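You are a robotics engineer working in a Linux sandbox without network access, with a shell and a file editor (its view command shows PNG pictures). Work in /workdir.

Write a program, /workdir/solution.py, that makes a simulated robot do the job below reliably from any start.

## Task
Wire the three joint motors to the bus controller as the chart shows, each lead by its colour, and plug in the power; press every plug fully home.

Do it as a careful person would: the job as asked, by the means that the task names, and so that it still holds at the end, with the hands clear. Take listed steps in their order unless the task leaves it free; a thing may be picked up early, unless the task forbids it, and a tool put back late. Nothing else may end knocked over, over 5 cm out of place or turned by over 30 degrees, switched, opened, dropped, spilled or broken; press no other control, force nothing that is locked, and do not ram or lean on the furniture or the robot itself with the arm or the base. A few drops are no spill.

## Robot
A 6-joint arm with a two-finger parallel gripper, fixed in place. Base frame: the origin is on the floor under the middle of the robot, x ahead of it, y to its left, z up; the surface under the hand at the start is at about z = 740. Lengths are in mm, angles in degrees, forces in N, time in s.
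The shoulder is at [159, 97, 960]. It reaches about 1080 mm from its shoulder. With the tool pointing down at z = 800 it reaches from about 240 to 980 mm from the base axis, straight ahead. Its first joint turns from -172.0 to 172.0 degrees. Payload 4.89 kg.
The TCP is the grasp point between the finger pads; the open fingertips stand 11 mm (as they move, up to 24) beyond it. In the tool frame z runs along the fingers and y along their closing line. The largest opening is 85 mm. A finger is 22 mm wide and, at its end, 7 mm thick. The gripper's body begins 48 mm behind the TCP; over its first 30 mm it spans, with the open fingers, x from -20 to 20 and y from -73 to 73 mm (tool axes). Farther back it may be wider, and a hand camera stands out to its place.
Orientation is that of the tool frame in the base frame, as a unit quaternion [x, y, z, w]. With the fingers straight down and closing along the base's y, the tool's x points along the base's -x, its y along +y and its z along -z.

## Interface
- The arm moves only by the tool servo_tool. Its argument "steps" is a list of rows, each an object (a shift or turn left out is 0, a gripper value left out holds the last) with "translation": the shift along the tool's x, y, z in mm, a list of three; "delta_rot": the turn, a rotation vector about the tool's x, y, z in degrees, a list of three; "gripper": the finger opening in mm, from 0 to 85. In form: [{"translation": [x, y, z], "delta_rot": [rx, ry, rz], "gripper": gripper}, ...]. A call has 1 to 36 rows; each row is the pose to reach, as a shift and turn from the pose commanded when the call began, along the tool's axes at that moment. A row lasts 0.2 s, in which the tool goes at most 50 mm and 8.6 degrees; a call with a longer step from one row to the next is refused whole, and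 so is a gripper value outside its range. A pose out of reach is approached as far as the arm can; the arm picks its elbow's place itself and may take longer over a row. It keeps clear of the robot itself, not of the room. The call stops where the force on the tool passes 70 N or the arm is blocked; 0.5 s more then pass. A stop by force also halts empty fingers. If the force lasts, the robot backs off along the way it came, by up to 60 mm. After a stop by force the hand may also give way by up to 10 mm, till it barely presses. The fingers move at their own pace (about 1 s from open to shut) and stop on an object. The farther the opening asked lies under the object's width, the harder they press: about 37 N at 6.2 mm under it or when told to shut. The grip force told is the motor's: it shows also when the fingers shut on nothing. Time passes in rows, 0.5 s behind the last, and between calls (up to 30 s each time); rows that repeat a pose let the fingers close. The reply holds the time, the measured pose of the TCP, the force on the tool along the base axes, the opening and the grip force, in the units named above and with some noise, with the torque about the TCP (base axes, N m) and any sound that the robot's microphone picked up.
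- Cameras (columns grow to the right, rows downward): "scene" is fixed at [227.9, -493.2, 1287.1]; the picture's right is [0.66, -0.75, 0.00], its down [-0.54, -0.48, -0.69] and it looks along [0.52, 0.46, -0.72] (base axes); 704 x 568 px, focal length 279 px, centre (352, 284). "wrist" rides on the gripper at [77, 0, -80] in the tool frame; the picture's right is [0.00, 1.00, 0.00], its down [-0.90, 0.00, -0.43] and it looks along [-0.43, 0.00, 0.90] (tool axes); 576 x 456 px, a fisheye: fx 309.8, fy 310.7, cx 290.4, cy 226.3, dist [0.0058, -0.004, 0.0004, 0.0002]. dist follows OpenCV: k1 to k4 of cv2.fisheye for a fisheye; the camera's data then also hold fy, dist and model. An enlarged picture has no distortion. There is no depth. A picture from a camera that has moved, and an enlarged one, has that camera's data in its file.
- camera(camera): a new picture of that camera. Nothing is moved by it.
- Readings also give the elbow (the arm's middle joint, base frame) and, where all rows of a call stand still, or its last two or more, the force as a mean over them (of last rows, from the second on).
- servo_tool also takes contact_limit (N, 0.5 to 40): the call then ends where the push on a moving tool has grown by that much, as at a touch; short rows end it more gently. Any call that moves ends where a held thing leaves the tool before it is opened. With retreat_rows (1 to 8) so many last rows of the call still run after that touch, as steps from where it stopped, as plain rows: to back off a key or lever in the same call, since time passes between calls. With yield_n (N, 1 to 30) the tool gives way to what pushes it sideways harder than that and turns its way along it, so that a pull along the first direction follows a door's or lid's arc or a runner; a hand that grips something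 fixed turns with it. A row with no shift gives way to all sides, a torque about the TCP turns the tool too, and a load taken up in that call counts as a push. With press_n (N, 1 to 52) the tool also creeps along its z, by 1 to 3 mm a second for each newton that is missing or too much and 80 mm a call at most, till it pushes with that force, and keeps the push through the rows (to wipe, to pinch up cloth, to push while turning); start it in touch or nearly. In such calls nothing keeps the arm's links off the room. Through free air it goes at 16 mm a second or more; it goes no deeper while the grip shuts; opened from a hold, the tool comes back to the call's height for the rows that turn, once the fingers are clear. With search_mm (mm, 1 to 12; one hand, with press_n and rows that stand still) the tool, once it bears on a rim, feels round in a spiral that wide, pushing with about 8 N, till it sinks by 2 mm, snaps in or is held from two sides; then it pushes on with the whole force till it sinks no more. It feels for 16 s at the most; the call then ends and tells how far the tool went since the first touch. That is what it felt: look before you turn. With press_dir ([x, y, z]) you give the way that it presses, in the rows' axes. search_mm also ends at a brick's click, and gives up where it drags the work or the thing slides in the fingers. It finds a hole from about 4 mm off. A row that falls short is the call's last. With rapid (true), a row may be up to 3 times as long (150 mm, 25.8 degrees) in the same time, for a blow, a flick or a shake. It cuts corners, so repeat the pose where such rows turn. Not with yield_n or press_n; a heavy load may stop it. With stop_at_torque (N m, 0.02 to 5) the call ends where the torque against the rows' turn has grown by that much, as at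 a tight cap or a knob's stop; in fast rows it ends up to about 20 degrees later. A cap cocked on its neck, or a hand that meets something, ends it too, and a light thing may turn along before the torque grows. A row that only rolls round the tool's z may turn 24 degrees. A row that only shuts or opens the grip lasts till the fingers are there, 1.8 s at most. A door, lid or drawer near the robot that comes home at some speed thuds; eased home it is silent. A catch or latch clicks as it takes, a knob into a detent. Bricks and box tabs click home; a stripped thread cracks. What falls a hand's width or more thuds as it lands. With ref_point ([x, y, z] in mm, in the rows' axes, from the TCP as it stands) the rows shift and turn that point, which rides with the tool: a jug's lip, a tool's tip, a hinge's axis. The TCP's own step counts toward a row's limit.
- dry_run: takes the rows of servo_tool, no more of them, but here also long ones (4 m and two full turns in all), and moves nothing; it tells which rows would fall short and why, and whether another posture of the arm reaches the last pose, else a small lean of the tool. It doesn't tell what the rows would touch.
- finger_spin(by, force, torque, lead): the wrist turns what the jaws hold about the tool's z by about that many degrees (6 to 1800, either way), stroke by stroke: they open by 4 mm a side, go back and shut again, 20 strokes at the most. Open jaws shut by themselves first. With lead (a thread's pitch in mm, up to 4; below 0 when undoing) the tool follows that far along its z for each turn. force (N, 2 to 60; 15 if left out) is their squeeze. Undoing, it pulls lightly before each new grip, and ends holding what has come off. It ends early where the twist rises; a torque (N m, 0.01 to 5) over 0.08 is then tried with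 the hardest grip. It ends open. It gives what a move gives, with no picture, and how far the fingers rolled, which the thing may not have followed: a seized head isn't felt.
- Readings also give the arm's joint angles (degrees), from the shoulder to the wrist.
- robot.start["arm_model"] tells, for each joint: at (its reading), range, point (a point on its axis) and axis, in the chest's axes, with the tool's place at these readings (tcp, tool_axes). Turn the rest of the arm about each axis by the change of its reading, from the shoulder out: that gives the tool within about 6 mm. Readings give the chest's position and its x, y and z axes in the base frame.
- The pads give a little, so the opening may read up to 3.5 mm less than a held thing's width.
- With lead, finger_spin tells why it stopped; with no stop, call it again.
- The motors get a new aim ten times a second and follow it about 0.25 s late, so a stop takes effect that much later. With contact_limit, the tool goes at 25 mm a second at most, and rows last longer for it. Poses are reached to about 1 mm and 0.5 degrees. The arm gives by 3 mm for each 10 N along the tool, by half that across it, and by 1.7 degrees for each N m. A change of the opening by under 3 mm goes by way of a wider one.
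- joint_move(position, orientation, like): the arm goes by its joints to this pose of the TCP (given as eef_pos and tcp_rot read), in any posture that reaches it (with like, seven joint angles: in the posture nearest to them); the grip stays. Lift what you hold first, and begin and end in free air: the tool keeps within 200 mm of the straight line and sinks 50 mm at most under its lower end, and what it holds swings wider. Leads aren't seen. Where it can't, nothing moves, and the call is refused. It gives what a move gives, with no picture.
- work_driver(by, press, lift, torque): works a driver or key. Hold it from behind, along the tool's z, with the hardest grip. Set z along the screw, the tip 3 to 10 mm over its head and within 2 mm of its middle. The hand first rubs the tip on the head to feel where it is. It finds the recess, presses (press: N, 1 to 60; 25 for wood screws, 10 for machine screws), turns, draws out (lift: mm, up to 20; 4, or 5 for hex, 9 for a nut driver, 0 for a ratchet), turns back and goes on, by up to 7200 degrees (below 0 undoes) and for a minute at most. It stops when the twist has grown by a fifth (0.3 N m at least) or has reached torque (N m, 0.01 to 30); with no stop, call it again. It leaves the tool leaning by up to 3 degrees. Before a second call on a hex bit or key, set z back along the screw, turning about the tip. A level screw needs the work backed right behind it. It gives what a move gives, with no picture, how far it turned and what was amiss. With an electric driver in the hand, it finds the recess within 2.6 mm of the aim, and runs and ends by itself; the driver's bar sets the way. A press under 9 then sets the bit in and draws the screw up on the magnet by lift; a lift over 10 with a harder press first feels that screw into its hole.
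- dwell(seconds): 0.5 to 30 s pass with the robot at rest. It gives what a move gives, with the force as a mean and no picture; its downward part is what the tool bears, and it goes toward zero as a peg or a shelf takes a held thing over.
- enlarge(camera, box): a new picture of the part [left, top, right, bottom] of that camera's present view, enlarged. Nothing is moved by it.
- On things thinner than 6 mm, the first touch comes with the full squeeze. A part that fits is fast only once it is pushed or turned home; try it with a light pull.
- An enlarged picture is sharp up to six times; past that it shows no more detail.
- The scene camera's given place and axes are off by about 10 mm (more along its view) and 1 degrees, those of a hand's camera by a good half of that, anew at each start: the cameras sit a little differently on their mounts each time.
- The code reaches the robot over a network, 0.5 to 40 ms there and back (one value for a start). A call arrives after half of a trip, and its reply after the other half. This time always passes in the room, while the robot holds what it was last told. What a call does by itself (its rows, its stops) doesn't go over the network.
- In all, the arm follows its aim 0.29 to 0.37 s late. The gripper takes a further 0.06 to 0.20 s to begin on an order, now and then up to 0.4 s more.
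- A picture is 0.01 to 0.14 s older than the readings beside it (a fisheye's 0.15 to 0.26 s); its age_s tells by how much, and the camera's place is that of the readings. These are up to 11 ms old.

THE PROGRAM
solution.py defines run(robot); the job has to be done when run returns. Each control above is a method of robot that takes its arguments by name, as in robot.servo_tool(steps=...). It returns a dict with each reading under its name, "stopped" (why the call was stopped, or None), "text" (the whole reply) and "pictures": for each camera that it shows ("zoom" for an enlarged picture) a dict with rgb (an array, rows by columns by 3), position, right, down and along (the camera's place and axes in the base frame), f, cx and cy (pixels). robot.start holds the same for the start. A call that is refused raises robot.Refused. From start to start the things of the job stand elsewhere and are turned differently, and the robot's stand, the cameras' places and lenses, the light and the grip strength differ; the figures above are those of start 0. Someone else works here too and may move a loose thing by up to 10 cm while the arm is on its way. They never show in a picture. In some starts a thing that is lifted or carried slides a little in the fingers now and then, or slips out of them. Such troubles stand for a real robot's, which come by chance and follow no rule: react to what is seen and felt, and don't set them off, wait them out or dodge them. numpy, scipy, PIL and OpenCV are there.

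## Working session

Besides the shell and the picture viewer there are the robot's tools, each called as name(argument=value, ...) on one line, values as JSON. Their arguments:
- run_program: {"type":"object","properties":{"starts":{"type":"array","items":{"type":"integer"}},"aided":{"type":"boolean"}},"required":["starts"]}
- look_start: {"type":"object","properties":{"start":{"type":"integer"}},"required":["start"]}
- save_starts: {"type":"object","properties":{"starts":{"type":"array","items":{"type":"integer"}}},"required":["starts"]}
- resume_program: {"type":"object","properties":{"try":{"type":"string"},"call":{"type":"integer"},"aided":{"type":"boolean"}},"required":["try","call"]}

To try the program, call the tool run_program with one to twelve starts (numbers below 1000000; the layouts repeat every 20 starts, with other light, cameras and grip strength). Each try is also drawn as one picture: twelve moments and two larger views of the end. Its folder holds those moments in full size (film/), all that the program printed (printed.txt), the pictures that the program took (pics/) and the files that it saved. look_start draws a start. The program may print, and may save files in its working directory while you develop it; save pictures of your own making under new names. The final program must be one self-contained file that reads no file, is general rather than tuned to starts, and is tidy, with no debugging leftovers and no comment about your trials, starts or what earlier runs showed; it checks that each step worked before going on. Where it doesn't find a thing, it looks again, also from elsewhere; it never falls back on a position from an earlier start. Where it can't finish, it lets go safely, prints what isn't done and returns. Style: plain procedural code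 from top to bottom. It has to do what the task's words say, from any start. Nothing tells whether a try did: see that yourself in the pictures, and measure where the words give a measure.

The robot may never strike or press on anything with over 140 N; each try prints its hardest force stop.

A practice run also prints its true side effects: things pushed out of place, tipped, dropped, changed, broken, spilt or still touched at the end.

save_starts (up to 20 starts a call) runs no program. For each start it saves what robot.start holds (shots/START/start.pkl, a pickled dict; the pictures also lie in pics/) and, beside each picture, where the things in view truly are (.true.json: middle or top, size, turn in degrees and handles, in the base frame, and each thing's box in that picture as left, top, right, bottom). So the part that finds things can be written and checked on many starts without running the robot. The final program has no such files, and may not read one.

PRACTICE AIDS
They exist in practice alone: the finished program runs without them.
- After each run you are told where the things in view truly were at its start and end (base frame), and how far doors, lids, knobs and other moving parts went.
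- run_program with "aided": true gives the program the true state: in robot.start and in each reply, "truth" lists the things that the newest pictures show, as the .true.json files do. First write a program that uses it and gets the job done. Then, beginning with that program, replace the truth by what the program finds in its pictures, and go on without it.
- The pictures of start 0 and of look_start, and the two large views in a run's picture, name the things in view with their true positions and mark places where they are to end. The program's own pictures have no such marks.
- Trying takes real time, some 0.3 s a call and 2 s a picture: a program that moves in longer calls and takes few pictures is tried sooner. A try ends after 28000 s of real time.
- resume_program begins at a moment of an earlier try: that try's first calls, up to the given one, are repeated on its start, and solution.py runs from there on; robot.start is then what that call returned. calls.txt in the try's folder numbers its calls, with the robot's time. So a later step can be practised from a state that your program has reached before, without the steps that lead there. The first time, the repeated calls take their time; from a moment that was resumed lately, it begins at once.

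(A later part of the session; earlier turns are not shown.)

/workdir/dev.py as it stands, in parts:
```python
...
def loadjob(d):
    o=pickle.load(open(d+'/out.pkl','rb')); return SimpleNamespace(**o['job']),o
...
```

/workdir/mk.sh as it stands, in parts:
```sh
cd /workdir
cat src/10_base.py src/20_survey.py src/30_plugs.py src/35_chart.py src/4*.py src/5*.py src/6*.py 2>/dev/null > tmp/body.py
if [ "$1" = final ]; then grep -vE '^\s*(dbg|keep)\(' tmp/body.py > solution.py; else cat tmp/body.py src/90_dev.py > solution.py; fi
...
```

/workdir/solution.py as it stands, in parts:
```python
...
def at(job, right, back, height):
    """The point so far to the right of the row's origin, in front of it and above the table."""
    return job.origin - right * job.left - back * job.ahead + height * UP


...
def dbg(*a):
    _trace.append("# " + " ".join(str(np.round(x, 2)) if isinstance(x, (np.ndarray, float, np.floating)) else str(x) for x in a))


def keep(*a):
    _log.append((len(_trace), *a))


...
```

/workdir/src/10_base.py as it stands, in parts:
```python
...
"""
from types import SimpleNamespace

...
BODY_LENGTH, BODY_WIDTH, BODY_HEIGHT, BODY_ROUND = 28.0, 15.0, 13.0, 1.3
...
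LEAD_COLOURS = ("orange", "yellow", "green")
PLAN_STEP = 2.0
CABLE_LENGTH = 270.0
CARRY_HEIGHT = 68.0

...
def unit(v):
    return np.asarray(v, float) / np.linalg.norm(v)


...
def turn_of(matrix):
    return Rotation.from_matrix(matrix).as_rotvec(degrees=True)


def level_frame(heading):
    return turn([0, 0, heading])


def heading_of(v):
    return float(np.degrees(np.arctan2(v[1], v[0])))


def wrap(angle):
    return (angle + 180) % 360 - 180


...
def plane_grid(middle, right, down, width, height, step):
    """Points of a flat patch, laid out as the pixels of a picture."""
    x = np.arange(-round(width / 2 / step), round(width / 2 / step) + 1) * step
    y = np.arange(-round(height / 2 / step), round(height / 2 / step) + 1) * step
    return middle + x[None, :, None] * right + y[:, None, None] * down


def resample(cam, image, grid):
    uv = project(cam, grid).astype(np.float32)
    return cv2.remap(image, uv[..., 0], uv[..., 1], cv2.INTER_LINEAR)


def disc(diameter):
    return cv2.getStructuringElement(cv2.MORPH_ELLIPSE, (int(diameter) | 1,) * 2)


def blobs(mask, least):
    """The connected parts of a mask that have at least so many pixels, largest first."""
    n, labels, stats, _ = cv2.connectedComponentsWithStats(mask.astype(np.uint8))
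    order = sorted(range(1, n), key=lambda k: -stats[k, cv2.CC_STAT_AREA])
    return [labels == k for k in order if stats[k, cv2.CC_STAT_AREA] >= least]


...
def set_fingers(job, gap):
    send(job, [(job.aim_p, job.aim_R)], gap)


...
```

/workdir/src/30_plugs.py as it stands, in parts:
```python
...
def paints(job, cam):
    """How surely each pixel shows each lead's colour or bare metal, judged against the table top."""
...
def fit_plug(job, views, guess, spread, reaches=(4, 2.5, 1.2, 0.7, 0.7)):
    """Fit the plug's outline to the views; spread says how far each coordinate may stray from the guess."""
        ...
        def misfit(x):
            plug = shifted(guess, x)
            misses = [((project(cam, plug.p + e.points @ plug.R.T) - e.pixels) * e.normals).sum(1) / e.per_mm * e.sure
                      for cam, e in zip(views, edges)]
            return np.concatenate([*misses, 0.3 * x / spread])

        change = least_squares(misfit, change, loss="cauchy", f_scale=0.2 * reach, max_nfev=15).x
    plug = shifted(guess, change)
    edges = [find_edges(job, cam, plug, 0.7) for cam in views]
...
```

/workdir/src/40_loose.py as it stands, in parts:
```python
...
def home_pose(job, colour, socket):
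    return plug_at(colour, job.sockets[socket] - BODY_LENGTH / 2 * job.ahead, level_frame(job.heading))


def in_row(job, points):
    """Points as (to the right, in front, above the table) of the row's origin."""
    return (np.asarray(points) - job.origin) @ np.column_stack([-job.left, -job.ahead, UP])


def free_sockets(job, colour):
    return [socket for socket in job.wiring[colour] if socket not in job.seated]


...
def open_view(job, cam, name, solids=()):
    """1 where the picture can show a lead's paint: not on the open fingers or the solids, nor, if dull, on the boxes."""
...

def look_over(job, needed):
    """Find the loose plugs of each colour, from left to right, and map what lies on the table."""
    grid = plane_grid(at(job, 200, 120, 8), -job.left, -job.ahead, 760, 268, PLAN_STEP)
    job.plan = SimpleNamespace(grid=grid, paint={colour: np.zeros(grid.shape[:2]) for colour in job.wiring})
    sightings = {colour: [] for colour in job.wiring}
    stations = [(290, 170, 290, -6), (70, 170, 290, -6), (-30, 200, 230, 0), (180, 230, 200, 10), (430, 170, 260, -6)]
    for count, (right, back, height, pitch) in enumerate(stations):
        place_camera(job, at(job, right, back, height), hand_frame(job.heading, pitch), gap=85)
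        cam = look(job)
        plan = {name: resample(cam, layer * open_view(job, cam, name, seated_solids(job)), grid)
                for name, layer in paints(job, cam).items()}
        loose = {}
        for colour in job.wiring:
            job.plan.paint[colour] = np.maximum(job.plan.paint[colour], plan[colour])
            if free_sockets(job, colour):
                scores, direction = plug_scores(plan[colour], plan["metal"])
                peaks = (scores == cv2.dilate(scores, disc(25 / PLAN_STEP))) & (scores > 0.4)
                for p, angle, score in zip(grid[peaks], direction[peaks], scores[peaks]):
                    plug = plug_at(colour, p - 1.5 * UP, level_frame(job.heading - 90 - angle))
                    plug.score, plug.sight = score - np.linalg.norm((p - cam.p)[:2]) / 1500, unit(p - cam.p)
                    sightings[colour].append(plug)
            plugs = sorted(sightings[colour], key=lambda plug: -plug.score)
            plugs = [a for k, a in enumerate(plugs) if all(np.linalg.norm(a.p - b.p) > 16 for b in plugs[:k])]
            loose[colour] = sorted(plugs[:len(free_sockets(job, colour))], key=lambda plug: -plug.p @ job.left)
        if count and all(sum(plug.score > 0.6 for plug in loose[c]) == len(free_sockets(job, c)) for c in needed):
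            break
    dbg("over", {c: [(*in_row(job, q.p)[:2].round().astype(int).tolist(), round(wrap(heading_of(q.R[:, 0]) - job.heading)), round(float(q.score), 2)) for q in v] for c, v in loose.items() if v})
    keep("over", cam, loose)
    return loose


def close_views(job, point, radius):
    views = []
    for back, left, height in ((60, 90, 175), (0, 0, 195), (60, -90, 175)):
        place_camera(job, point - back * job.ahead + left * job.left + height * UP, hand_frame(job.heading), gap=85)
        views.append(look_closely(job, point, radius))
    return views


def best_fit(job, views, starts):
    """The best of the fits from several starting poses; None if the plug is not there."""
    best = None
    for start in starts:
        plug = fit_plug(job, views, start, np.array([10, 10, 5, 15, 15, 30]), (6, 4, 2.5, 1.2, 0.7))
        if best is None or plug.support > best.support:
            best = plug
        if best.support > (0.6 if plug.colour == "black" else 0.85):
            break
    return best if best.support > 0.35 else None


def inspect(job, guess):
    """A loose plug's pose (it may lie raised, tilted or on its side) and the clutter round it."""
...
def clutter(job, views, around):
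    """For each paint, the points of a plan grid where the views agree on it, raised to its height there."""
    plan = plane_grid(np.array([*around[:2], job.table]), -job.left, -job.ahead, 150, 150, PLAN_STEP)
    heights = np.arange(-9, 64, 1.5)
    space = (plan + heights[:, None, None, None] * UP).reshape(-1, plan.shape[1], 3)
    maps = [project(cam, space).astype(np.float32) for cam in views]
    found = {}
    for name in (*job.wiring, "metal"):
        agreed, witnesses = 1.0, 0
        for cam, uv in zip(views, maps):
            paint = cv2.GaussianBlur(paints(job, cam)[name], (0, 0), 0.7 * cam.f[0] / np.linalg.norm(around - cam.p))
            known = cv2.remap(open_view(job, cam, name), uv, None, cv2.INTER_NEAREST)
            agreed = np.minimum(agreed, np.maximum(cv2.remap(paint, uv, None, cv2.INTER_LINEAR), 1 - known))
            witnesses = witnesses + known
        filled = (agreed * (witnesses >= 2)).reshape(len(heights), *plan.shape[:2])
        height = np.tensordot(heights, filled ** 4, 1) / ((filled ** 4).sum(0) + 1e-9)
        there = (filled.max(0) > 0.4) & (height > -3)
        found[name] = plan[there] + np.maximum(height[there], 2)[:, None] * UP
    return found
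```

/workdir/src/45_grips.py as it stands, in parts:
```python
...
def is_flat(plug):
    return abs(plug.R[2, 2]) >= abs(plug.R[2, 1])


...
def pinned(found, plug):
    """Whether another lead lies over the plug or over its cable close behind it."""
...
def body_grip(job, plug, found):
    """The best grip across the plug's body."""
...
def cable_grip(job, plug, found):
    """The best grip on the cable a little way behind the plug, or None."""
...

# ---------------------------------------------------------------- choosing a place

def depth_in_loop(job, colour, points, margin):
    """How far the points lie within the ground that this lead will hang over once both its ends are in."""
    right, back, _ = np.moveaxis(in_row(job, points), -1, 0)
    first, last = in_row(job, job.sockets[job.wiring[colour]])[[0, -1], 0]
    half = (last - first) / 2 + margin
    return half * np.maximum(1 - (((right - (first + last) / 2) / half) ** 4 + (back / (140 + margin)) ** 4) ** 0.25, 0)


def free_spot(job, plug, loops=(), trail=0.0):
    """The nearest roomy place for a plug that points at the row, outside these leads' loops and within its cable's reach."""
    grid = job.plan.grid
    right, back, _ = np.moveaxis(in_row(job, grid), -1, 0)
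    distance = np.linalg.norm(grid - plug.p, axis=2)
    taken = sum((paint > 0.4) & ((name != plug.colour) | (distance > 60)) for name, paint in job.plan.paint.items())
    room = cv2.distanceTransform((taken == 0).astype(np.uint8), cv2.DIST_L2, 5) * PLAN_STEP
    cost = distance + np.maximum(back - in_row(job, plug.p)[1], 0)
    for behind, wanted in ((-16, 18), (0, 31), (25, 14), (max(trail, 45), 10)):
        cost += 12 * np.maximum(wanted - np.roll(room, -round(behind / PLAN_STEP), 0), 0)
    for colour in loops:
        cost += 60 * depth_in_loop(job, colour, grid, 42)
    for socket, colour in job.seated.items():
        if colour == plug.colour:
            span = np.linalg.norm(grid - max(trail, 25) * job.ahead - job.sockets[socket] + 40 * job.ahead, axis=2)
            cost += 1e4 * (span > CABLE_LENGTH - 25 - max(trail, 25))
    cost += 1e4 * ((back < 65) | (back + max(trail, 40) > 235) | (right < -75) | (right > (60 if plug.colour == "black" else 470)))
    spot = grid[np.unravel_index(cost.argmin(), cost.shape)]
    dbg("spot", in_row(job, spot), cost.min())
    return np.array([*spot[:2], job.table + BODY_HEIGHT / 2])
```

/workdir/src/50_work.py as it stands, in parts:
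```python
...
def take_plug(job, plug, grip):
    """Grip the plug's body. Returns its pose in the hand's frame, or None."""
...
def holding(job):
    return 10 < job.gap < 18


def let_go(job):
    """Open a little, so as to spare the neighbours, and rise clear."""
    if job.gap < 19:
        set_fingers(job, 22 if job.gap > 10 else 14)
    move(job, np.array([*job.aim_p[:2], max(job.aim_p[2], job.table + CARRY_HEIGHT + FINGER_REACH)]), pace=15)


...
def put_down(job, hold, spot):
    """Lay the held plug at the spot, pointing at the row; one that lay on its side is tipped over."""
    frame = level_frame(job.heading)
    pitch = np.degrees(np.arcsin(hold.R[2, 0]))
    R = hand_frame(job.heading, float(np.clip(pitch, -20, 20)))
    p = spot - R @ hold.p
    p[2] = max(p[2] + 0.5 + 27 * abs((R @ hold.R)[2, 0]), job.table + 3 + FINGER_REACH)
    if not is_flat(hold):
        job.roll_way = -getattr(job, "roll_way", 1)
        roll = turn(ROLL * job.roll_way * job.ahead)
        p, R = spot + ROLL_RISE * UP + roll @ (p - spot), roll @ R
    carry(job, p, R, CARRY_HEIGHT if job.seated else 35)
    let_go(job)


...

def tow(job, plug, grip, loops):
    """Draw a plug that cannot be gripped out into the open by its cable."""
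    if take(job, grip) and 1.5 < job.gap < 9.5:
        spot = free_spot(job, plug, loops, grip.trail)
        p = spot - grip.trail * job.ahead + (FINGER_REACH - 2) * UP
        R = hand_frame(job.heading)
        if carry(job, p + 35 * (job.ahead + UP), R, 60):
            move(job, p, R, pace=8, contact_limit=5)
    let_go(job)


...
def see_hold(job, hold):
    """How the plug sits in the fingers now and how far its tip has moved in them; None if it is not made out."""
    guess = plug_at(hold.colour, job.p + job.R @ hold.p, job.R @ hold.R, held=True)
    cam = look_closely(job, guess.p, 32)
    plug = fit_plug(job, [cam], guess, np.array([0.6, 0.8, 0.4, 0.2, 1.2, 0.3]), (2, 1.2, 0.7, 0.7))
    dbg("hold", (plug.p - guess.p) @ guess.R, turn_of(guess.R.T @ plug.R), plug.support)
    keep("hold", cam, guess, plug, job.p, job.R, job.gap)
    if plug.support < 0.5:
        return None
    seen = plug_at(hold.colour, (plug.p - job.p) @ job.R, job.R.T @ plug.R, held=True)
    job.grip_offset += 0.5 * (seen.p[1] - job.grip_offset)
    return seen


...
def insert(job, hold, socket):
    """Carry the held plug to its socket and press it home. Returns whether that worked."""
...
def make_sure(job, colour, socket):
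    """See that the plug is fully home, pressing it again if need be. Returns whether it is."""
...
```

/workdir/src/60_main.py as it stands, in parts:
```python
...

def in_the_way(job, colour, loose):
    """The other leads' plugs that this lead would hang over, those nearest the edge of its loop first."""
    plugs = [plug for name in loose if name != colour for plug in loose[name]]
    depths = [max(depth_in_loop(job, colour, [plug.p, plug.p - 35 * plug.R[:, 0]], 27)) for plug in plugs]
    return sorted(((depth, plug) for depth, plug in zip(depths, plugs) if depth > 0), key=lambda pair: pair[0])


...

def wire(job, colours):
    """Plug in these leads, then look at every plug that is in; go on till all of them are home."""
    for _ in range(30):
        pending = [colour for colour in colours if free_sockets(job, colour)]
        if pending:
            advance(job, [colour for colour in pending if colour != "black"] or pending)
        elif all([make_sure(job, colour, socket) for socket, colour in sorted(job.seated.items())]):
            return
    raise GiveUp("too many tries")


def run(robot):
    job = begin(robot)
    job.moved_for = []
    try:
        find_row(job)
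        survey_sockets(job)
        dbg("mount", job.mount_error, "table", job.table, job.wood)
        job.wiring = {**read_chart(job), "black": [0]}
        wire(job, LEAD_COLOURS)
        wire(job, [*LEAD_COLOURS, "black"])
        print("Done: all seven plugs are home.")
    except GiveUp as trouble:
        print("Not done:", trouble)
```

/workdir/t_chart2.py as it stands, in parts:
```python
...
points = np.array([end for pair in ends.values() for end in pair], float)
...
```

```bash
cd /workdir && python3 - <<'E'
def sub(path, pairs):
    s=open(path).read()
    for a,b in pairs:
        assert a in s, (path,a)
        s=s.replace(a,b)
    open(path,'w').write(s)
open('ed.py','w').write('''def sub(path, *pairs):
    s=open(path).read()
    for a,b in pairs:
        assert a in s, (path,a)
        s=s.replace(a,b)
    open(path,'w').write(s)
def cut(path, a, b, new):
    s=open(path).read(); i=s.index(a); j=s.index(b,i+1) if b else len(s)
    open(path,'w').write(s[:i]+new+s[j:])
''')
from ed import sub, cut
sub('src/10_base.py',("CABLE_LENGTH = 270.0\nCARRY_HEIGHT = 68.0","CABLE_LENGTH = 262.0\nCARRY_HEIGHT = 64.0"))
sub('src/30_plugs.py',('''            return np.concatenate([*misses, 0.3 * x / spread])

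        change = least_squares(misfit, change, loss="cauchy", f_scale=0.2 * reach, max_nfev=15).x
''','''            misses = np.concatenate(misses) / (0.2 * reach)
            return np.r_[0.2 * reach * np.sign(misses) * np.sqrt(np.log1p(misses ** 2)), x / spread]

        change = least_squares(misfit, change, max_nfev=15).x
'''))
sub('src/40_loose.py',
("np.array([10, 10, 5, 15, 15, 30])","np.array([15, 15, 10, 50, 30, 60])"),
("((60, 90, 175), (0, 0, 195), (60, -90, 175))","((85, 85, 172), (0, 0, 195), (85, -85, 172))"),
('''def look_over(job, needed):
    """Find the loose plugs of each colour, from left to right, and map what lies on the table."""''','''def lies_over(top, under):
    """Whether the top mask cuts the other in two, as a cable does that crosses over another."""
    parts = blobs(under, 30)[:4]
    bridge, met = cv2.dilate(top.astype(np.uint8), disc(5)), 0
    for part in parts:
        grown = part.astype(np.uint8)
        for _ in range(6):
            grown = cv2.dilate(grown, disc(5)) & bridge
        met = met + grown
    return np.max(met) > 1


def look_over(job, needed):
    """Find the loose plugs of each colour, from left to right; map what lies on the table and which lead over which."""'''),
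("paint={colour: np.zeros(grid.shape[:2]) for colour in job.wiring})","paint={colour: np.zeros(grid.shape[:2]) for colour in job.wiring},\n                               over={colour: set() for colour in job.wiring})"),
('''        loose = {}
''','''        cams.append(cam)
        fine = plane_grid(at(job, right, 150, 8), -job.left, -job.ahead, 340, 230, 1.0)
        masks = {colour: resample(cam, paints(job, cam)[colour], fine) > 0.35 for colour in job.wiring}
        for colour in LEAD_COLOURS:
            job.plan.over[colour] |= {top for top in masks if top != colour and lies_over(masks[top], masks[colour])}
        loose = {}
'''),
('''    stations = [(290''','''    cams = []
    stations = [(290'''),
('keep("over", cam, loose)','keep("over", cams, loose)\n    dbg("under", {c: v for c, v in job.plan.over.items() if v})'),
('''        agreed, witnesses = 1.0, 0
        for cam, uv in zip(views, maps):
            paint = cv2.GaussianBlur(paints(job, cam)[name], (0, 0), 0.7 * cam.f[0] / np.linalg.norm(around - cam.p))
            known = cv2.remap(open_view(job, cam, name), uv, None, cv2.INTER_NEAREST)
            agreed = np.minimum(agreed, np.maximum(cv2.remap(paint, uv, None, cv2.INTER_LINEAR), 1 - known))
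            witnesses = witnesses + known
        filled = (agreed * (witnesses >= 2)).reshape(len(heights), *plan.shape[:2])
''','''        seen, possible = [], 1.0
        for cam, uv in zip(views, maps):
            blur, known = 0.7 * cam.f[0] / np.linalg.norm(around - cam.p), open_view(job, cam, name)
            paint = cv2.GaussianBlur(paints(job, cam)[name], (0, 0), blur) * known
            hidden = np.maximum(1 - known, 0.5 * np.minimum(sum(paints(job, cam)[c] for c in job.wiring), 1))
            seen.append(cv2.remap(paint, uv, None, cv2.INTER_LINEAR))
            possible = np.minimum(possible, cv2.remap(np.maximum(paint, hidden), uv, None, cv2.INTER_LINEAR, borderValue=1))
        filled = np.minimum(possible, np.median(seen, axis=0)).reshape(len(heights), *plan.shape[:2])
'''))
cut('src/45_grips.py','# ---------------------------------------------------------------- choosing a place',None,'''# ---------------------------------------------------------------- choosing a place

def cable_line(job, socket, other):
    """Roughly where a lead will hang, seen from above, once one end is in the socket; other is its other plug."""
    start, end = (job.sockets[socket] - 39 * job.ahead)[:2], (other.p - 25 * other.R[:, 0])[:2]
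    out, away, span = -job.ahead[:2], -job.ahead[:2], np.linalg.norm(end - start)
    if other.p[2] < job.table + 30:
        end = start + unit(end - start) * min(span, 185)
        away = unit(out + unit(start - end) * min(span / 185, 1) ** 2)
    t = np.linspace(0, 1, 60)[:, None]
    for reach in range(20, 260, 5):
        line = ((1 - t) ** 3 * start + 3 * t * (1 - t) ** 2 * (start + reach * out)
                + 3 * t ** 2 * (1 - t) * (end + reach * away) + t ** 3 * end)
        if np.linalg.norm(np.diff(line, axis=0), axis=1).sum() > CABLE_LENGTH:
            break
    return np.vstack([np.linspace(job.sockets[socket, :2], start, 8), line])


def shortfall(job, line, points):
    """By how much the points are too near a hanging lead for the fingers; near the row the hand needs more room."""
    need = np.interp((job.origin[:2] - line) @ job.ahead[:2], [30, 70], [36, 21])
    return (need - np.linalg.norm(np.asarray(points)[..., None, :2] - line, axis=-1)).max(-1)


def on_plan(job, image, points):
    """What a plan picture holds at these points."""
    right, back, _ = np.moveaxis(in_row(job, points) - in_row(job, job.plan.grid[0, 0]), -1, 0)
    return map_coordinates(image.astype(np.float32), [back / PLAN_STEP, right / PLAN_STEP], order=0)


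def would_twist(job, plug, goals):
    """Whether the way to each goal leads over a lead that lies on this plug's own, which would wind them together."""
    above = sum((job.plan.paint[top] > 0.4 for top in job.plan.over[plug.colour]), np.zeros(job.plan.grid.shape[:2]))
    above = cv2.dilate(above, disc(3))
    return np.max([on_plan(job, above, plug.p + (goals - plug.p) * t) for t in np.linspace(0.1, 1, 25)], axis=0) > 0


def free_spot(job, plug, line=None, trail=0.0):
    """The nearest roomy place for a plug that points at the row, clear of the line, and what it costs."""
    grid = job.plan.grid
    right, back, _ = np.moveaxis(in_row(job, grid), -1, 0)
    distance = np.linalg.norm(grid - plug.p, axis=2)
    taken = sum((paint > 0.4) & ((name != plug.colour) | (distance > 60)) for name, paint in job.plan.paint.items())
    room = cv2.distanceTransform((taken == 0).astype(np.uint8), cv2.DIST_L2, 5) * PLAN_STEP
    cost = distance + np.maximum(back - in_row(job, plug.p)[1], 0) + 150 * would_twist(job, plug, grid)
    cost += 3 * np.maximum(35 * job.troubles[plug.colour] - distance, 0)
    for behind, wanted in ((-16, 14), (0, 26), (22, 12), (max(trail, 45), 5)):
        cost += 10 * np.maximum(wanted - np.roll(room, -round(behind / PLAN_STEP), 0), 0)
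    if line is not None:
        for behind in (-10, 16):
            cost += 8 * np.maximum(shortfall(job, line[::2], grid - behind * job.ahead) + 9, 0)
    if plug.other is not None:
        cost += 10 * np.maximum(35 - plug.side * (right - in_row(job, plug.other.p)[0]), 0)
        span = np.linalg.norm(grid - max(trail, 25) * job.ahead - plug.other.p + 25 * plug.other.R[:, 0], axis=2)
        cost += 20 * np.maximum(span + max(trail, 25) - CABLE_LENGTH + 20, 0)
    cost += 1e4 * ((back < 55) | (back + max(trail, 40) > 235) | (right < -75) | (right > (60 if plug.colour == "black" else 470)))
    spot = grid[np.unravel_index(cost.argmin(), cost.shape)]
    return np.array([*spot[:2], job.table + BODY_HEIGHT / 2]), cost.min()
''')
sub('src/50_work.py',
('''    if job.gap < 19:
        set_fingers(job, 22 if job.gap > 10 else 14)
''','''    if job.reply["finger_force"] > 3:
        set_fingers(job, max(job.gap + 7.5, 14))
'''),
('''def tow(job, plug, grip, loops):''','''def tow(job, plug, grip, line):'''),
("spot = free_spot(job, plug, loops, grip.trail)","spot, _ = free_spot(job, plug, line, grip.trail)\n        dbg(\"tow to\", in_row(job, spot))"),
("np.array([0.6, 0.8, 0.4, 0.2, 1.2, 0.3])","np.array([1.2, 2, 0.8, 0.3, 2.0, 0.5])"),
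('''    frame = level_frame(job.heading)
    pitch''','''    dbg("put at", in_row(job, spot))
    pitch'''),
)
cut('src/60_main.py','def in_the_way','def wire(','''def pair_up(job, loose):
    """Give each loose plug its socket, its lead's other plug, and its side: -1 for the left end, 1 for the right."""
    for colour, plugs in loose.items():
        sockets = free_sockets(job, colour)
        if len(plugs) < len(sockets):
            sockets = sorted(sockets, key=lambda k: sum(np.linalg.norm(job.sockets[k] - plug.p) for plug in plugs))
        ends = plugs + [home_pose(job, colour, k) for k in job.wiring[colour] if k in job.seated]
        for plug, socket in zip(plugs, sockets):
            plug.socket, plug.side = socket, 1 if socket == job.wiring[colour][-1] else -1
            plug.other = next((end for end in ends if end is not plug), None)


def next_steps(job, colours, loose):
    """What can be done now, cheapest first: a plug into its socket, or aside from where a lead is about to hang."""
    pair_up(job, loose)
    steps, everyone = [], [plug for plugs in loose.values() for plug in plugs]
    for plug in (plug for colour in colours for plug in loose[colour]):
        goal = job.sockets[plug.socket] - 41 * job.ahead
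        cost = np.linalg.norm(goal - plug.p) / 100 + 3 * len(free_sockets(job, plug.colour))
        cost += 5 * bool(job.plan.over[plug.colour]) + 45 * would_twist(job, plug, goal[None])[0]
        covered = []
        if plug.other is not None:
            cost += 100 * (plug.side * (plug.other.p - goal) @ job.left < 45)
            line = cable_line(job, plug.socket, plug.other)
            covered = [q for q in everyone if q.colour != plug.colour
                       and shortfall(job, line, [q.p + 10 * q.R[:, 0], q.p - 16 * q.R[:, 0]]).max() > 0]
        steps.append(SimpleNamespace(cost=cost + 50 * len(covered), plug=plug, line=None))
        for q in covered:
            effort = free_spot(job, q, line)[1] / 8 + 8 * job.moved_aside[q.colour]
            steps.append(SimpleNamespace(cost=cost + 12 * len(covered) + effort, plug=q, line=line))
    steps.sort(key=lambda step: step.cost)
    dbg("steps", [(s.plug.colour[0] + "LR"[s.plug.side > 0] + ("" if s.line is None else " aside"), round(float(s.cost))) for s in steps])
    return steps


def grips_for(job, guess):
    """Look closely at a loose plug. Returns its pose and the ways to take it, by the body or by the cable."""
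    seen, found = inspect(job, guess)
    plug = guess if seen is None else SimpleNamespace(**{**vars(guess), "p": seen.p, "R": seen.R})
    grips = []
    if seen is not None:
        grips.append(body_grip(job, plug, found))
        grips[0].cost += 8 * pinned(found, plug) + 14 * job.misses[plug.colour]
        dbg("seen", plug.colour, in_row(job, plug.p), "head", wrap(heading_of(plug.R[:, 0]) - job.heading), "up", plug.R[2], seen.support, "cost", grips[0].cost, grips[0].gap, (grips[0].tips - plug.p) @ level_frame(grips[0].heading))
    grip = cable_grip(job, plug, found)
    if grip is not None:
        grip.cost += 12 + 6 * job.tows[plug.colour]
        grips.append(grip)
    return plug, grips


def do_step(job, plug, grip, line):
    """Put a loose plug in its socket; or lay it down afresh if it is in the way of the line or lies badly."""
    colour = plug.colour
    job.moved_aside[colour] += line is not None
    if grip.inner < 10:
        dbg("tow", in_row(job, grip.tips), grip.cost)
        tow(job, plug, grip, line)
        job.tows[colour] += 1
        job.misses[colour] = 0
        return
    hold = take_plug(job, plug, grip)
    if hold is None:
        dbg("missed", job.gap)
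        let_go(job)
        job.misses[colour] += 1
    elif line is not None or not is_flat(hold) or abs(hold.R[2, 0]) > 0.35:
        put_down(job, hold, free_spot(job, plug, line)[0])
    elif insert(job, hold, plug.socket):
        let_go(job)
        job.seated[plug.socket] = colour
        job.misses[colour] = job.tows[colour] = 0
    elif holding(job):
        put_down(job, hold, free_spot(job, plug)[0])
    else:
        let_go(job)
        make_sure(job, colour, plug.socket)


def advance(job, colours):
    """Look over the table and take the best step toward wiring these leads."""
    loose = look_over(job, colours)
    best, looked_at = None, {}
    for step in next_steps(job, colours, loose):
        if best is not None and best[0] < step.cost + 5:
            break
        if id(step.plug) not in looked_at:
            looked_at[id(step.plug)] = grips_for(job, step.plug)
        plug, grips = looked_at[id(step.plug)]
        for grip in grips:
            if best is None or step.cost + grip.cost < best[0]:
                best = step.cost + grip.cost, plug, grip, step.line
    if best is not None:
        dbg("do", best[1].colour, best[1].socket if best[3] is None else "aside")
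        do_step(job, *best[1:])
        return
    for colour in colours:
        for socket in free_sockets(job, colour):
            make_sure(job, colour, socket)


''')
sub('src/60_main.py',("    job.moved_for = []\n","    job.moved_aside, job.misses, job.tows = Counter(), Counter(), Counter()\n"))
sub('src/45_grips.py',("job.troubles[plug.colour]","job.tows[plug.colour]"))
sub('src/10_base.py',("from types import","from collections import Counter\nfrom types import"))
E
sh mk.sh; cat > t_hold2.py <<'E'
import solution as S, dev, numpy as np, cv2, glob,time
from solution import *
np.set_printoptions(suppress=True,precision=2)
for d in ('012_start0','012_start11'):
    job,o=dev.loadjob('runs/'+d)
    for l in [l for l in o['log'] if l[1]=='hold'][1:]:
        _,_,cam,guess,plug,job.p,job.R,job.gap=l
        plug=fit_plug(job,[cam],guess,np.array([1.2, 2, 0.8, 0.3, 2.0, 0.5]),(2,1.2,.7,.7))
        print(guess.colour,(plug.p-guess.p)@guess.R,turn_of(guess.R.T@plug.R),'tip',(plug.p+27*plug.R[:,0]-guess.p-27*guess.R[:,0])@guess.R,round(plug.support,2))
job,o=dev.loadjob('runs/012_start9')
for l in [l for l in o['log'] if l[1]=='over'][:9:2]:
    cam=l[2]; fine = plane_grid(at(job, 70, 150, 8), -job.left, -job.ahead, 340, 230, 1.0)
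    masks = {colour: resample(cam, paints(job, cam)[colour], fine) > 0.35 for colour in job.wiring}
    print({c:[t for t in masks if t!=c and lies_over(masks[t],masks[c])] for c in LEAD_COLOURS})
l=[l for l in o['log'] if l[1]=='inspect'][10]
t=time.time(); p=best_fit(job,l[2],[l[3]]); print(time.time()-t,p and p.support); t=time.time(); f=clutter(job,l[2],l[3].p); print(time.time()-t); print(body_grip(job,l[4],f).cost, cable_grip(job,l[4],f).cost)
E
python3 t_hold2.py
```

```text
green [ 0.48 -0.15  0.24] [ 0.   -0.85 -0.1 ] tip [ 0.48 -0.2   0.64] 0.76
orange [-0.13  0.47 -0.14] [ 0.    0.01 -0.03] tip [-0.13  0.46 -0.14] 1.0
orange [-0.36  0.21 -0.1 ] [-0.   -0.37  0.09] tip [-0.36  0.25  0.08] 0.48
yellow [-0.3  -0.01 -0.22] [-0.    0.19  0.03] tip [-0.3  -0.   -0.31] 1.0
yellow [-0.2   0.09 -0.02] [ 0.   -0.78 -0.09] tip [-0.2   0.05  0.35] 1.0
black [ 0.11  0.08 -0.04] [0.   0.19 0.  ] tip [ 0.11  0.08 -0.14] 0.81
yellow [ 0.    0.06 -0.07] [ 0.   -0.16 -0.04] tip [0.   0.04 0.01] 0.98
orange [0.27 0.31 0.06] [-0.   -0.27  0.01] tip [0.27 0.31 0.19] 0.97
orange [-0.18  0.04 -0.12] [-0.01 -0.21  0.13] tip [-0.18  0.11 -0.02] 1.0
green [ 0.18 -0.28  0.01] [ 0.   -0.41 -0.  ] tip [ 0.18 -0.28  0.21] 1.0
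green [-0.06 -0.14 -0.07] [ 0.   -0.18 -0.1 ] tip [-0.06 -0.19  0.02] 1.0
black [ 0.02 -0.01 -0.1 ] [-0.    0.26 -0.  ] tip [ 0.02 -0.01 -0.23] 0.84
{'orange': [], 'yellow': ['orange'], 'green': []}
{'orange': [], 'yellow': ['orange'], 'green': []}
{'orange': [], 'yellow': [], 'green': []}
{'orange': [], 'yellow': [], 'green': ['yellow']}
{'orange': [], 'yellow': ['orange'], 'green': ['orange', 'yellow']}
0.4229161739349365 0.3848479986190796
0.36786460876464844
6.45 0.10730451884183197
```

```bash
cd /workdir && ls && wc -l src/* && cat mk.sh lg.sh && cat src/10_base*
```

```text
__pycache__
cal0.py
cal1.py
cal2.py
dev.py
dev_collect.py
dev_x.py
ed.py
explore1.py
explore2.py
explore3.py
explore4.py
lg.sh
lib.py
mk.sh
mont.py
pics
runs
shots
show.py
solution.py
src
start0
t_chart.py
t_chart2.py
t_dims.py
t_fit.py
t_hold.py
t_hold2.py
t_lay.py
t_loop.py
t_loose.py
t_sock.py
tmp
  230 src/10_base.py
  167 src/20_survey.py
  136 src/30_plugs.py
   62 src/35_chart.py
  161 src/40_loose.py
  145 src/45_grips.py
  180 src/50_work.py
  128 src/60_main.py
   78 src/90_dev.py
 1287 total
cd /workdir
cat src/10_base.py src/20_survey.py src/30_plugs.py src/35_chart.py src/4*.py src/5*.py src/6*.py 2>/dev/null > tmp/body.py
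if [ "$1" = final ]; then grep -vE '^\s*(dbg|keep)\(' tmp/body.py > solution.py; else cat tmp/body.py src/90_dev.py > solution.py; fi
python3 -m py_compile solution.py
grep '^#' /workdir/runs/$1/trace.txt | grep -vE "^# (chart|mount|down${2:+|$2})" | tr -s ' ' | sed "s/'//g; s/orange/o/g; s/yellow/y/g; s/green/g/g; s/black/b/g; s/^# //; s/, /,/g" | cut -c1-170
"""Wire the joint motors to the bus controller as the chart shows, then plug in the power.

Lengths are in mm, angles in degrees, forces in N. The frame of a plug or a socket has
x along the way it goes in, y to the left and z up.
"""
from collections import Counter
from types import SimpleNamespace

import cv2
import numpy as np
from scipy.ndimage import map_coordinates
from scipy.optimize import least_squares
from scipy.spatial.transform import Rotation

UP = np.array([0.0, 0.0, 1.0])
TABLE_GUESS = 740.0
BOX_HEIGHT = 57.0
SOCKET_HEIGHT = 42.0
SOCKET_COUNT = 8
BODY_LENGTH, BODY_WIDTH, BODY_HEIGHT, BODY_ROUND = 28.0, 15.0, 13.0, 1.3
BOOT = [4.2, 2.65, 11.0]
NOSE_LENGTH = [13.0, 10.0]
NOSE = [5.9, 3.8, 1.7]
BARREL = [2.5, 1.8, 1.2]
FINGER_WIDTH = 22.0
FINGER_REACH = 24.0
LEAD_COLOURS = ("orange", "yellow", "green")
PLAN_STEP = 2.0
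CABLE_LENGTH = 262.0
CARRY_HEIGHT = 64.0


class GiveUp(Exception):
    """The job cannot go on."""


# ---------------------------------------------------------------- geometry

def unit(v):
    return np.asarray(v, float) / np.linalg.norm(v)


def turn(vector_deg):
    return Rotation.from_rotvec(vector_deg, degrees=True).as_matrix()


def turn_of(matrix):
    return Rotation.from_matrix(matrix).as_rotvec(degrees=True)


def level_frame(heading):
    return turn([0, 0, heading])


def heading_of(v):
    return float(np.degrees(np.arctan2(v[1], v[0])))


def wrap(angle):
    return (angle + 180) % 360 - 180


def hand_frame(heading, pitch=0.0):
    """Fingers down and the camera behind them; a positive pitch swings the fingers ahead."""
    return level_frame(heading) @ turn([0, 180 - pitch, 0])


def project(cam, points):
    q = (np.asarray(points, float) - cam.p) @ cam.R
    r = np.hypot(q[..., 0], q[..., 1]) + 1e-9
    if cam.dist is None:
        scale = 1 / np.maximum(q[..., 2], 1e-3)
    else:
        angle = np.arctan2(r, q[..., 2])
        scale = angle * np.polyval([*cam.dist[::-1], 1], angle ** 2) / r
    return q[..., :2] * scale[..., None] * cam.f + cam.centre


def ray(cam, pixel):
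    xy = (np.asarray(pixel, float) - cam.centre) / cam.f
    if cam.dist is None:
        return cam.R @ unit([*xy, 1])
    bent = angle = np.linalg.norm(xy) + 1e-9
    for _ in range(4):
        angle = bent / np.polyval([*cam.dist[::-1], 1], angle ** 2)
    return cam.R @ [*(xy * np.sin(angle) / bent), np.cos(angle)]


def on_level(cam, pixel, z):
    d = ray(cam, pixel)
    return cam.p + d * (z - cam.p[2]) / min(d[2], -1e-3)


def plane_grid(middle, right, down, width, height, step):
    """Points of a flat patch, laid out as the pixels of a picture."""
    x = np.arange(-round(width / 2 / step), round(width / 2 / step) + 1) * step
    y = np.arange(-round(height / 2 / step), round(height / 2 / step) + 1) * step
    return middle + x[None, :, None] * right + y[:, None, None] * down


def resample(cam, image, grid):
    uv = project(cam, grid).astype(np.float32)
    return cv2.remap(image, uv[..., 0], uv[..., 1], cv2.INTER_LINEAR)


def disc(diameter):
    return cv2.getStructuringElement(cv2.MORPH_ELLIPSE, (int(diameter) | 1,) * 2)


def blobs(mask, least):
    """The connected parts of a mask that have at least so many pixels, largest first."""
    n, labels, stats, _ = cv2.connectedComponentsWithStats(mask.astype(np.uint8))
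    order = sorted(range(1, n), key=lambda k: -stats[k, cv2.CC_STAT_AREA])
    return [labels == k for k in order if stats[k, cv2.CC_STAT_AREA] >= least]


# ---------------------------------------------------------------- arm and hand camera

def begin(robot):
    job = SimpleNamespace(robot=robot, table=TABLE_GUESS, mount_error=np.zeros(6), grip_offset=0.0, seated={})
    note_reply(job, robot.start)
    job.aim_p, job.aim_R = job.p, job.R
    job.wrist = as_camera(robot.start["pictures"]["wrist"])
    job.mount_p, job.mount_R = job.R.T @ (job.wrist.p - job.p), job.R.T @ job.wrist.R
    return job


def note_reply(job, reply):
    job.reply = reply
    job.p = np.array(reply["eef_pos"], float)
    job.R = Rotation.from_quat(reply["tcp_rot"]).as_matrix()
    job.gap = reply["finger_gap"]
    job.force = np.array(reply.get("mean force", reply["wrist_force"]), float)


def aim_after_stop(job, poses):
    """After a touch the commanded pose stays on the way, level with the tool; else it is the tool's own."""
    way = poses[-1][0] - job.aim_p
    if "commanded pose now lies" in job.reply["text"] and np.linalg.norm(way) > 0.1:
        return job.aim_p + unit(way) * ((job.p - job.aim_p) @ unit(way)), poses[-1][1]
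    return job.p, job.R


def send(job, poses, gap=None, **options):
    """Run a list of base-frame poses as rows. Returns False if the arm was stopped or fell short."""
    for first in range(0, len(poses), 36):
        part = poses[first:first + 36]
        rows = [{"translation": (job.aim_R.T @ (p - job.aim_p)).tolist(),
                 "delta_rot": turn_of(job.aim_R.T @ R).tolist()} for p, R in part]
        if gap is not None:
            rows[0]["gripper"] = float(gap)
        note_reply(job, job.robot.servo_tool(steps=rows, **options))
        if job.reply["stopped"] or "out of reach" in job.reply["text"] or np.linalg.norm(job.p - part[-1][0]) > 15:
            job.aim_p, job.aim_R = aim_after_stop(job, part)
            return False
        job.aim_p, job.aim_R = part[-1]
    return True


def move(job, p, R=None, via=(), gap=None, pace=45.0, rest=0, **options):
    """Go to a pose in straight, eased legs; pace is the longest row, rest a number of still rows."""
    R = job.aim_R if R is None else R
    poses, p0, R0 = [], job.aim_p, job.aim_R
    for p1, R1 in [*via, (np.asarray(p, float), R)]:
        spin = turn_of(R0.T @ R1)
        n = int(np.ceil(1.5 * max(np.linalg.norm(p1 - p0) / pace, np.linalg.norm(spin) / 8.4, 0.1)))
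        for t in np.arange(1, n + 1) / n:
            t = t * t * (3 - 2 * t)
            poses.append((p0 + (p1 - p0) * t, R0 @ turn(spin * t)))
        p0, R0 = p1, R1
    return send(job, poses + poses[-1:] * rest, gap, **options)


def creep(job, p, R, steps):
    """Go the last bit in short steps, learning on the way how far the arm stands from its aim."""
    start = job.aim_p
    for k in range(1, steps + 1):
        if not move(job, start + (p - start) * k / steps, R, pace=4, contact_limit=6):
            return False
        job.aim_p = job.aim_p + 0.4 * (job.p - job.aim_p)
        job.aim_R = job.aim_R @ turn(0.4 * turn_of(job.aim_R.T @ job.R))
    return True


def set_fingers(job, gap):
    send(job, [(job.aim_p, job.aim_R)], gap)


def as_camera(picture):
    fisheye = picture.get("model") == "fisheye"
    return SimpleNamespace(
        rgb=np.ascontiguousarray(picture["rgb"]), p=np.array(picture["position"], float),
        R=np.column_stack([picture["right"], picture["down"], picture["along"]]),
        f=np.array([picture["f"], picture["fy"] if fisheye else picture["f"]]),
        centre=np.array([picture["cx"], picture["cy"]]) - 0.5,
        dist=np.array(picture["dist"]) if fisheye else None)


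def corrected(cam, error):
    return SimpleNamespace(**{**vars(cam), "p": cam.p + cam.R @ error[:3], "R": cam.R @ turn(error[3:])})


def hand_view(job, picture):
    cam = corrected(as_camera(picture), job.mount_error)
    cam.hand_p, cam.hand_R = job.p, job.R
    return cam


def look(job):
    return hand_view(job, job.robot.camera(camera="wrist")["pictures"]["wrist"])


def look_closely(job, point, radius):
    """An enlarged picture of what lies within the radius round a point."""
    wrist = SimpleNamespace(**{**vars(job.wrist), "p": job.p + job.R @ job.mount_p, "R": job.R @ job.mount_R})
    wrist = corrected(wrist, job.mount_error)
    half = radius * wrist.f[0] / np.linalg.norm(point - wrist.p)
    size = np.array(wrist.rgb.shape[1::-1])
    middle = np.clip(project(wrist, point), half, size - half)
    box = [int(v) for v in (*(middle - half), *(middle + half))]
    return hand_view(job, job.robot.enlarge(camera="wrist", box=box)["pictures"]["zoom"])


def camera_offset(job):
    return job.mount_p + job.mount_R @ job.mount_error[:3]


def place_camera(job, where, R, **options):
    move(job, where - R @ camera_offset(job), R, rest=3, **options)
```

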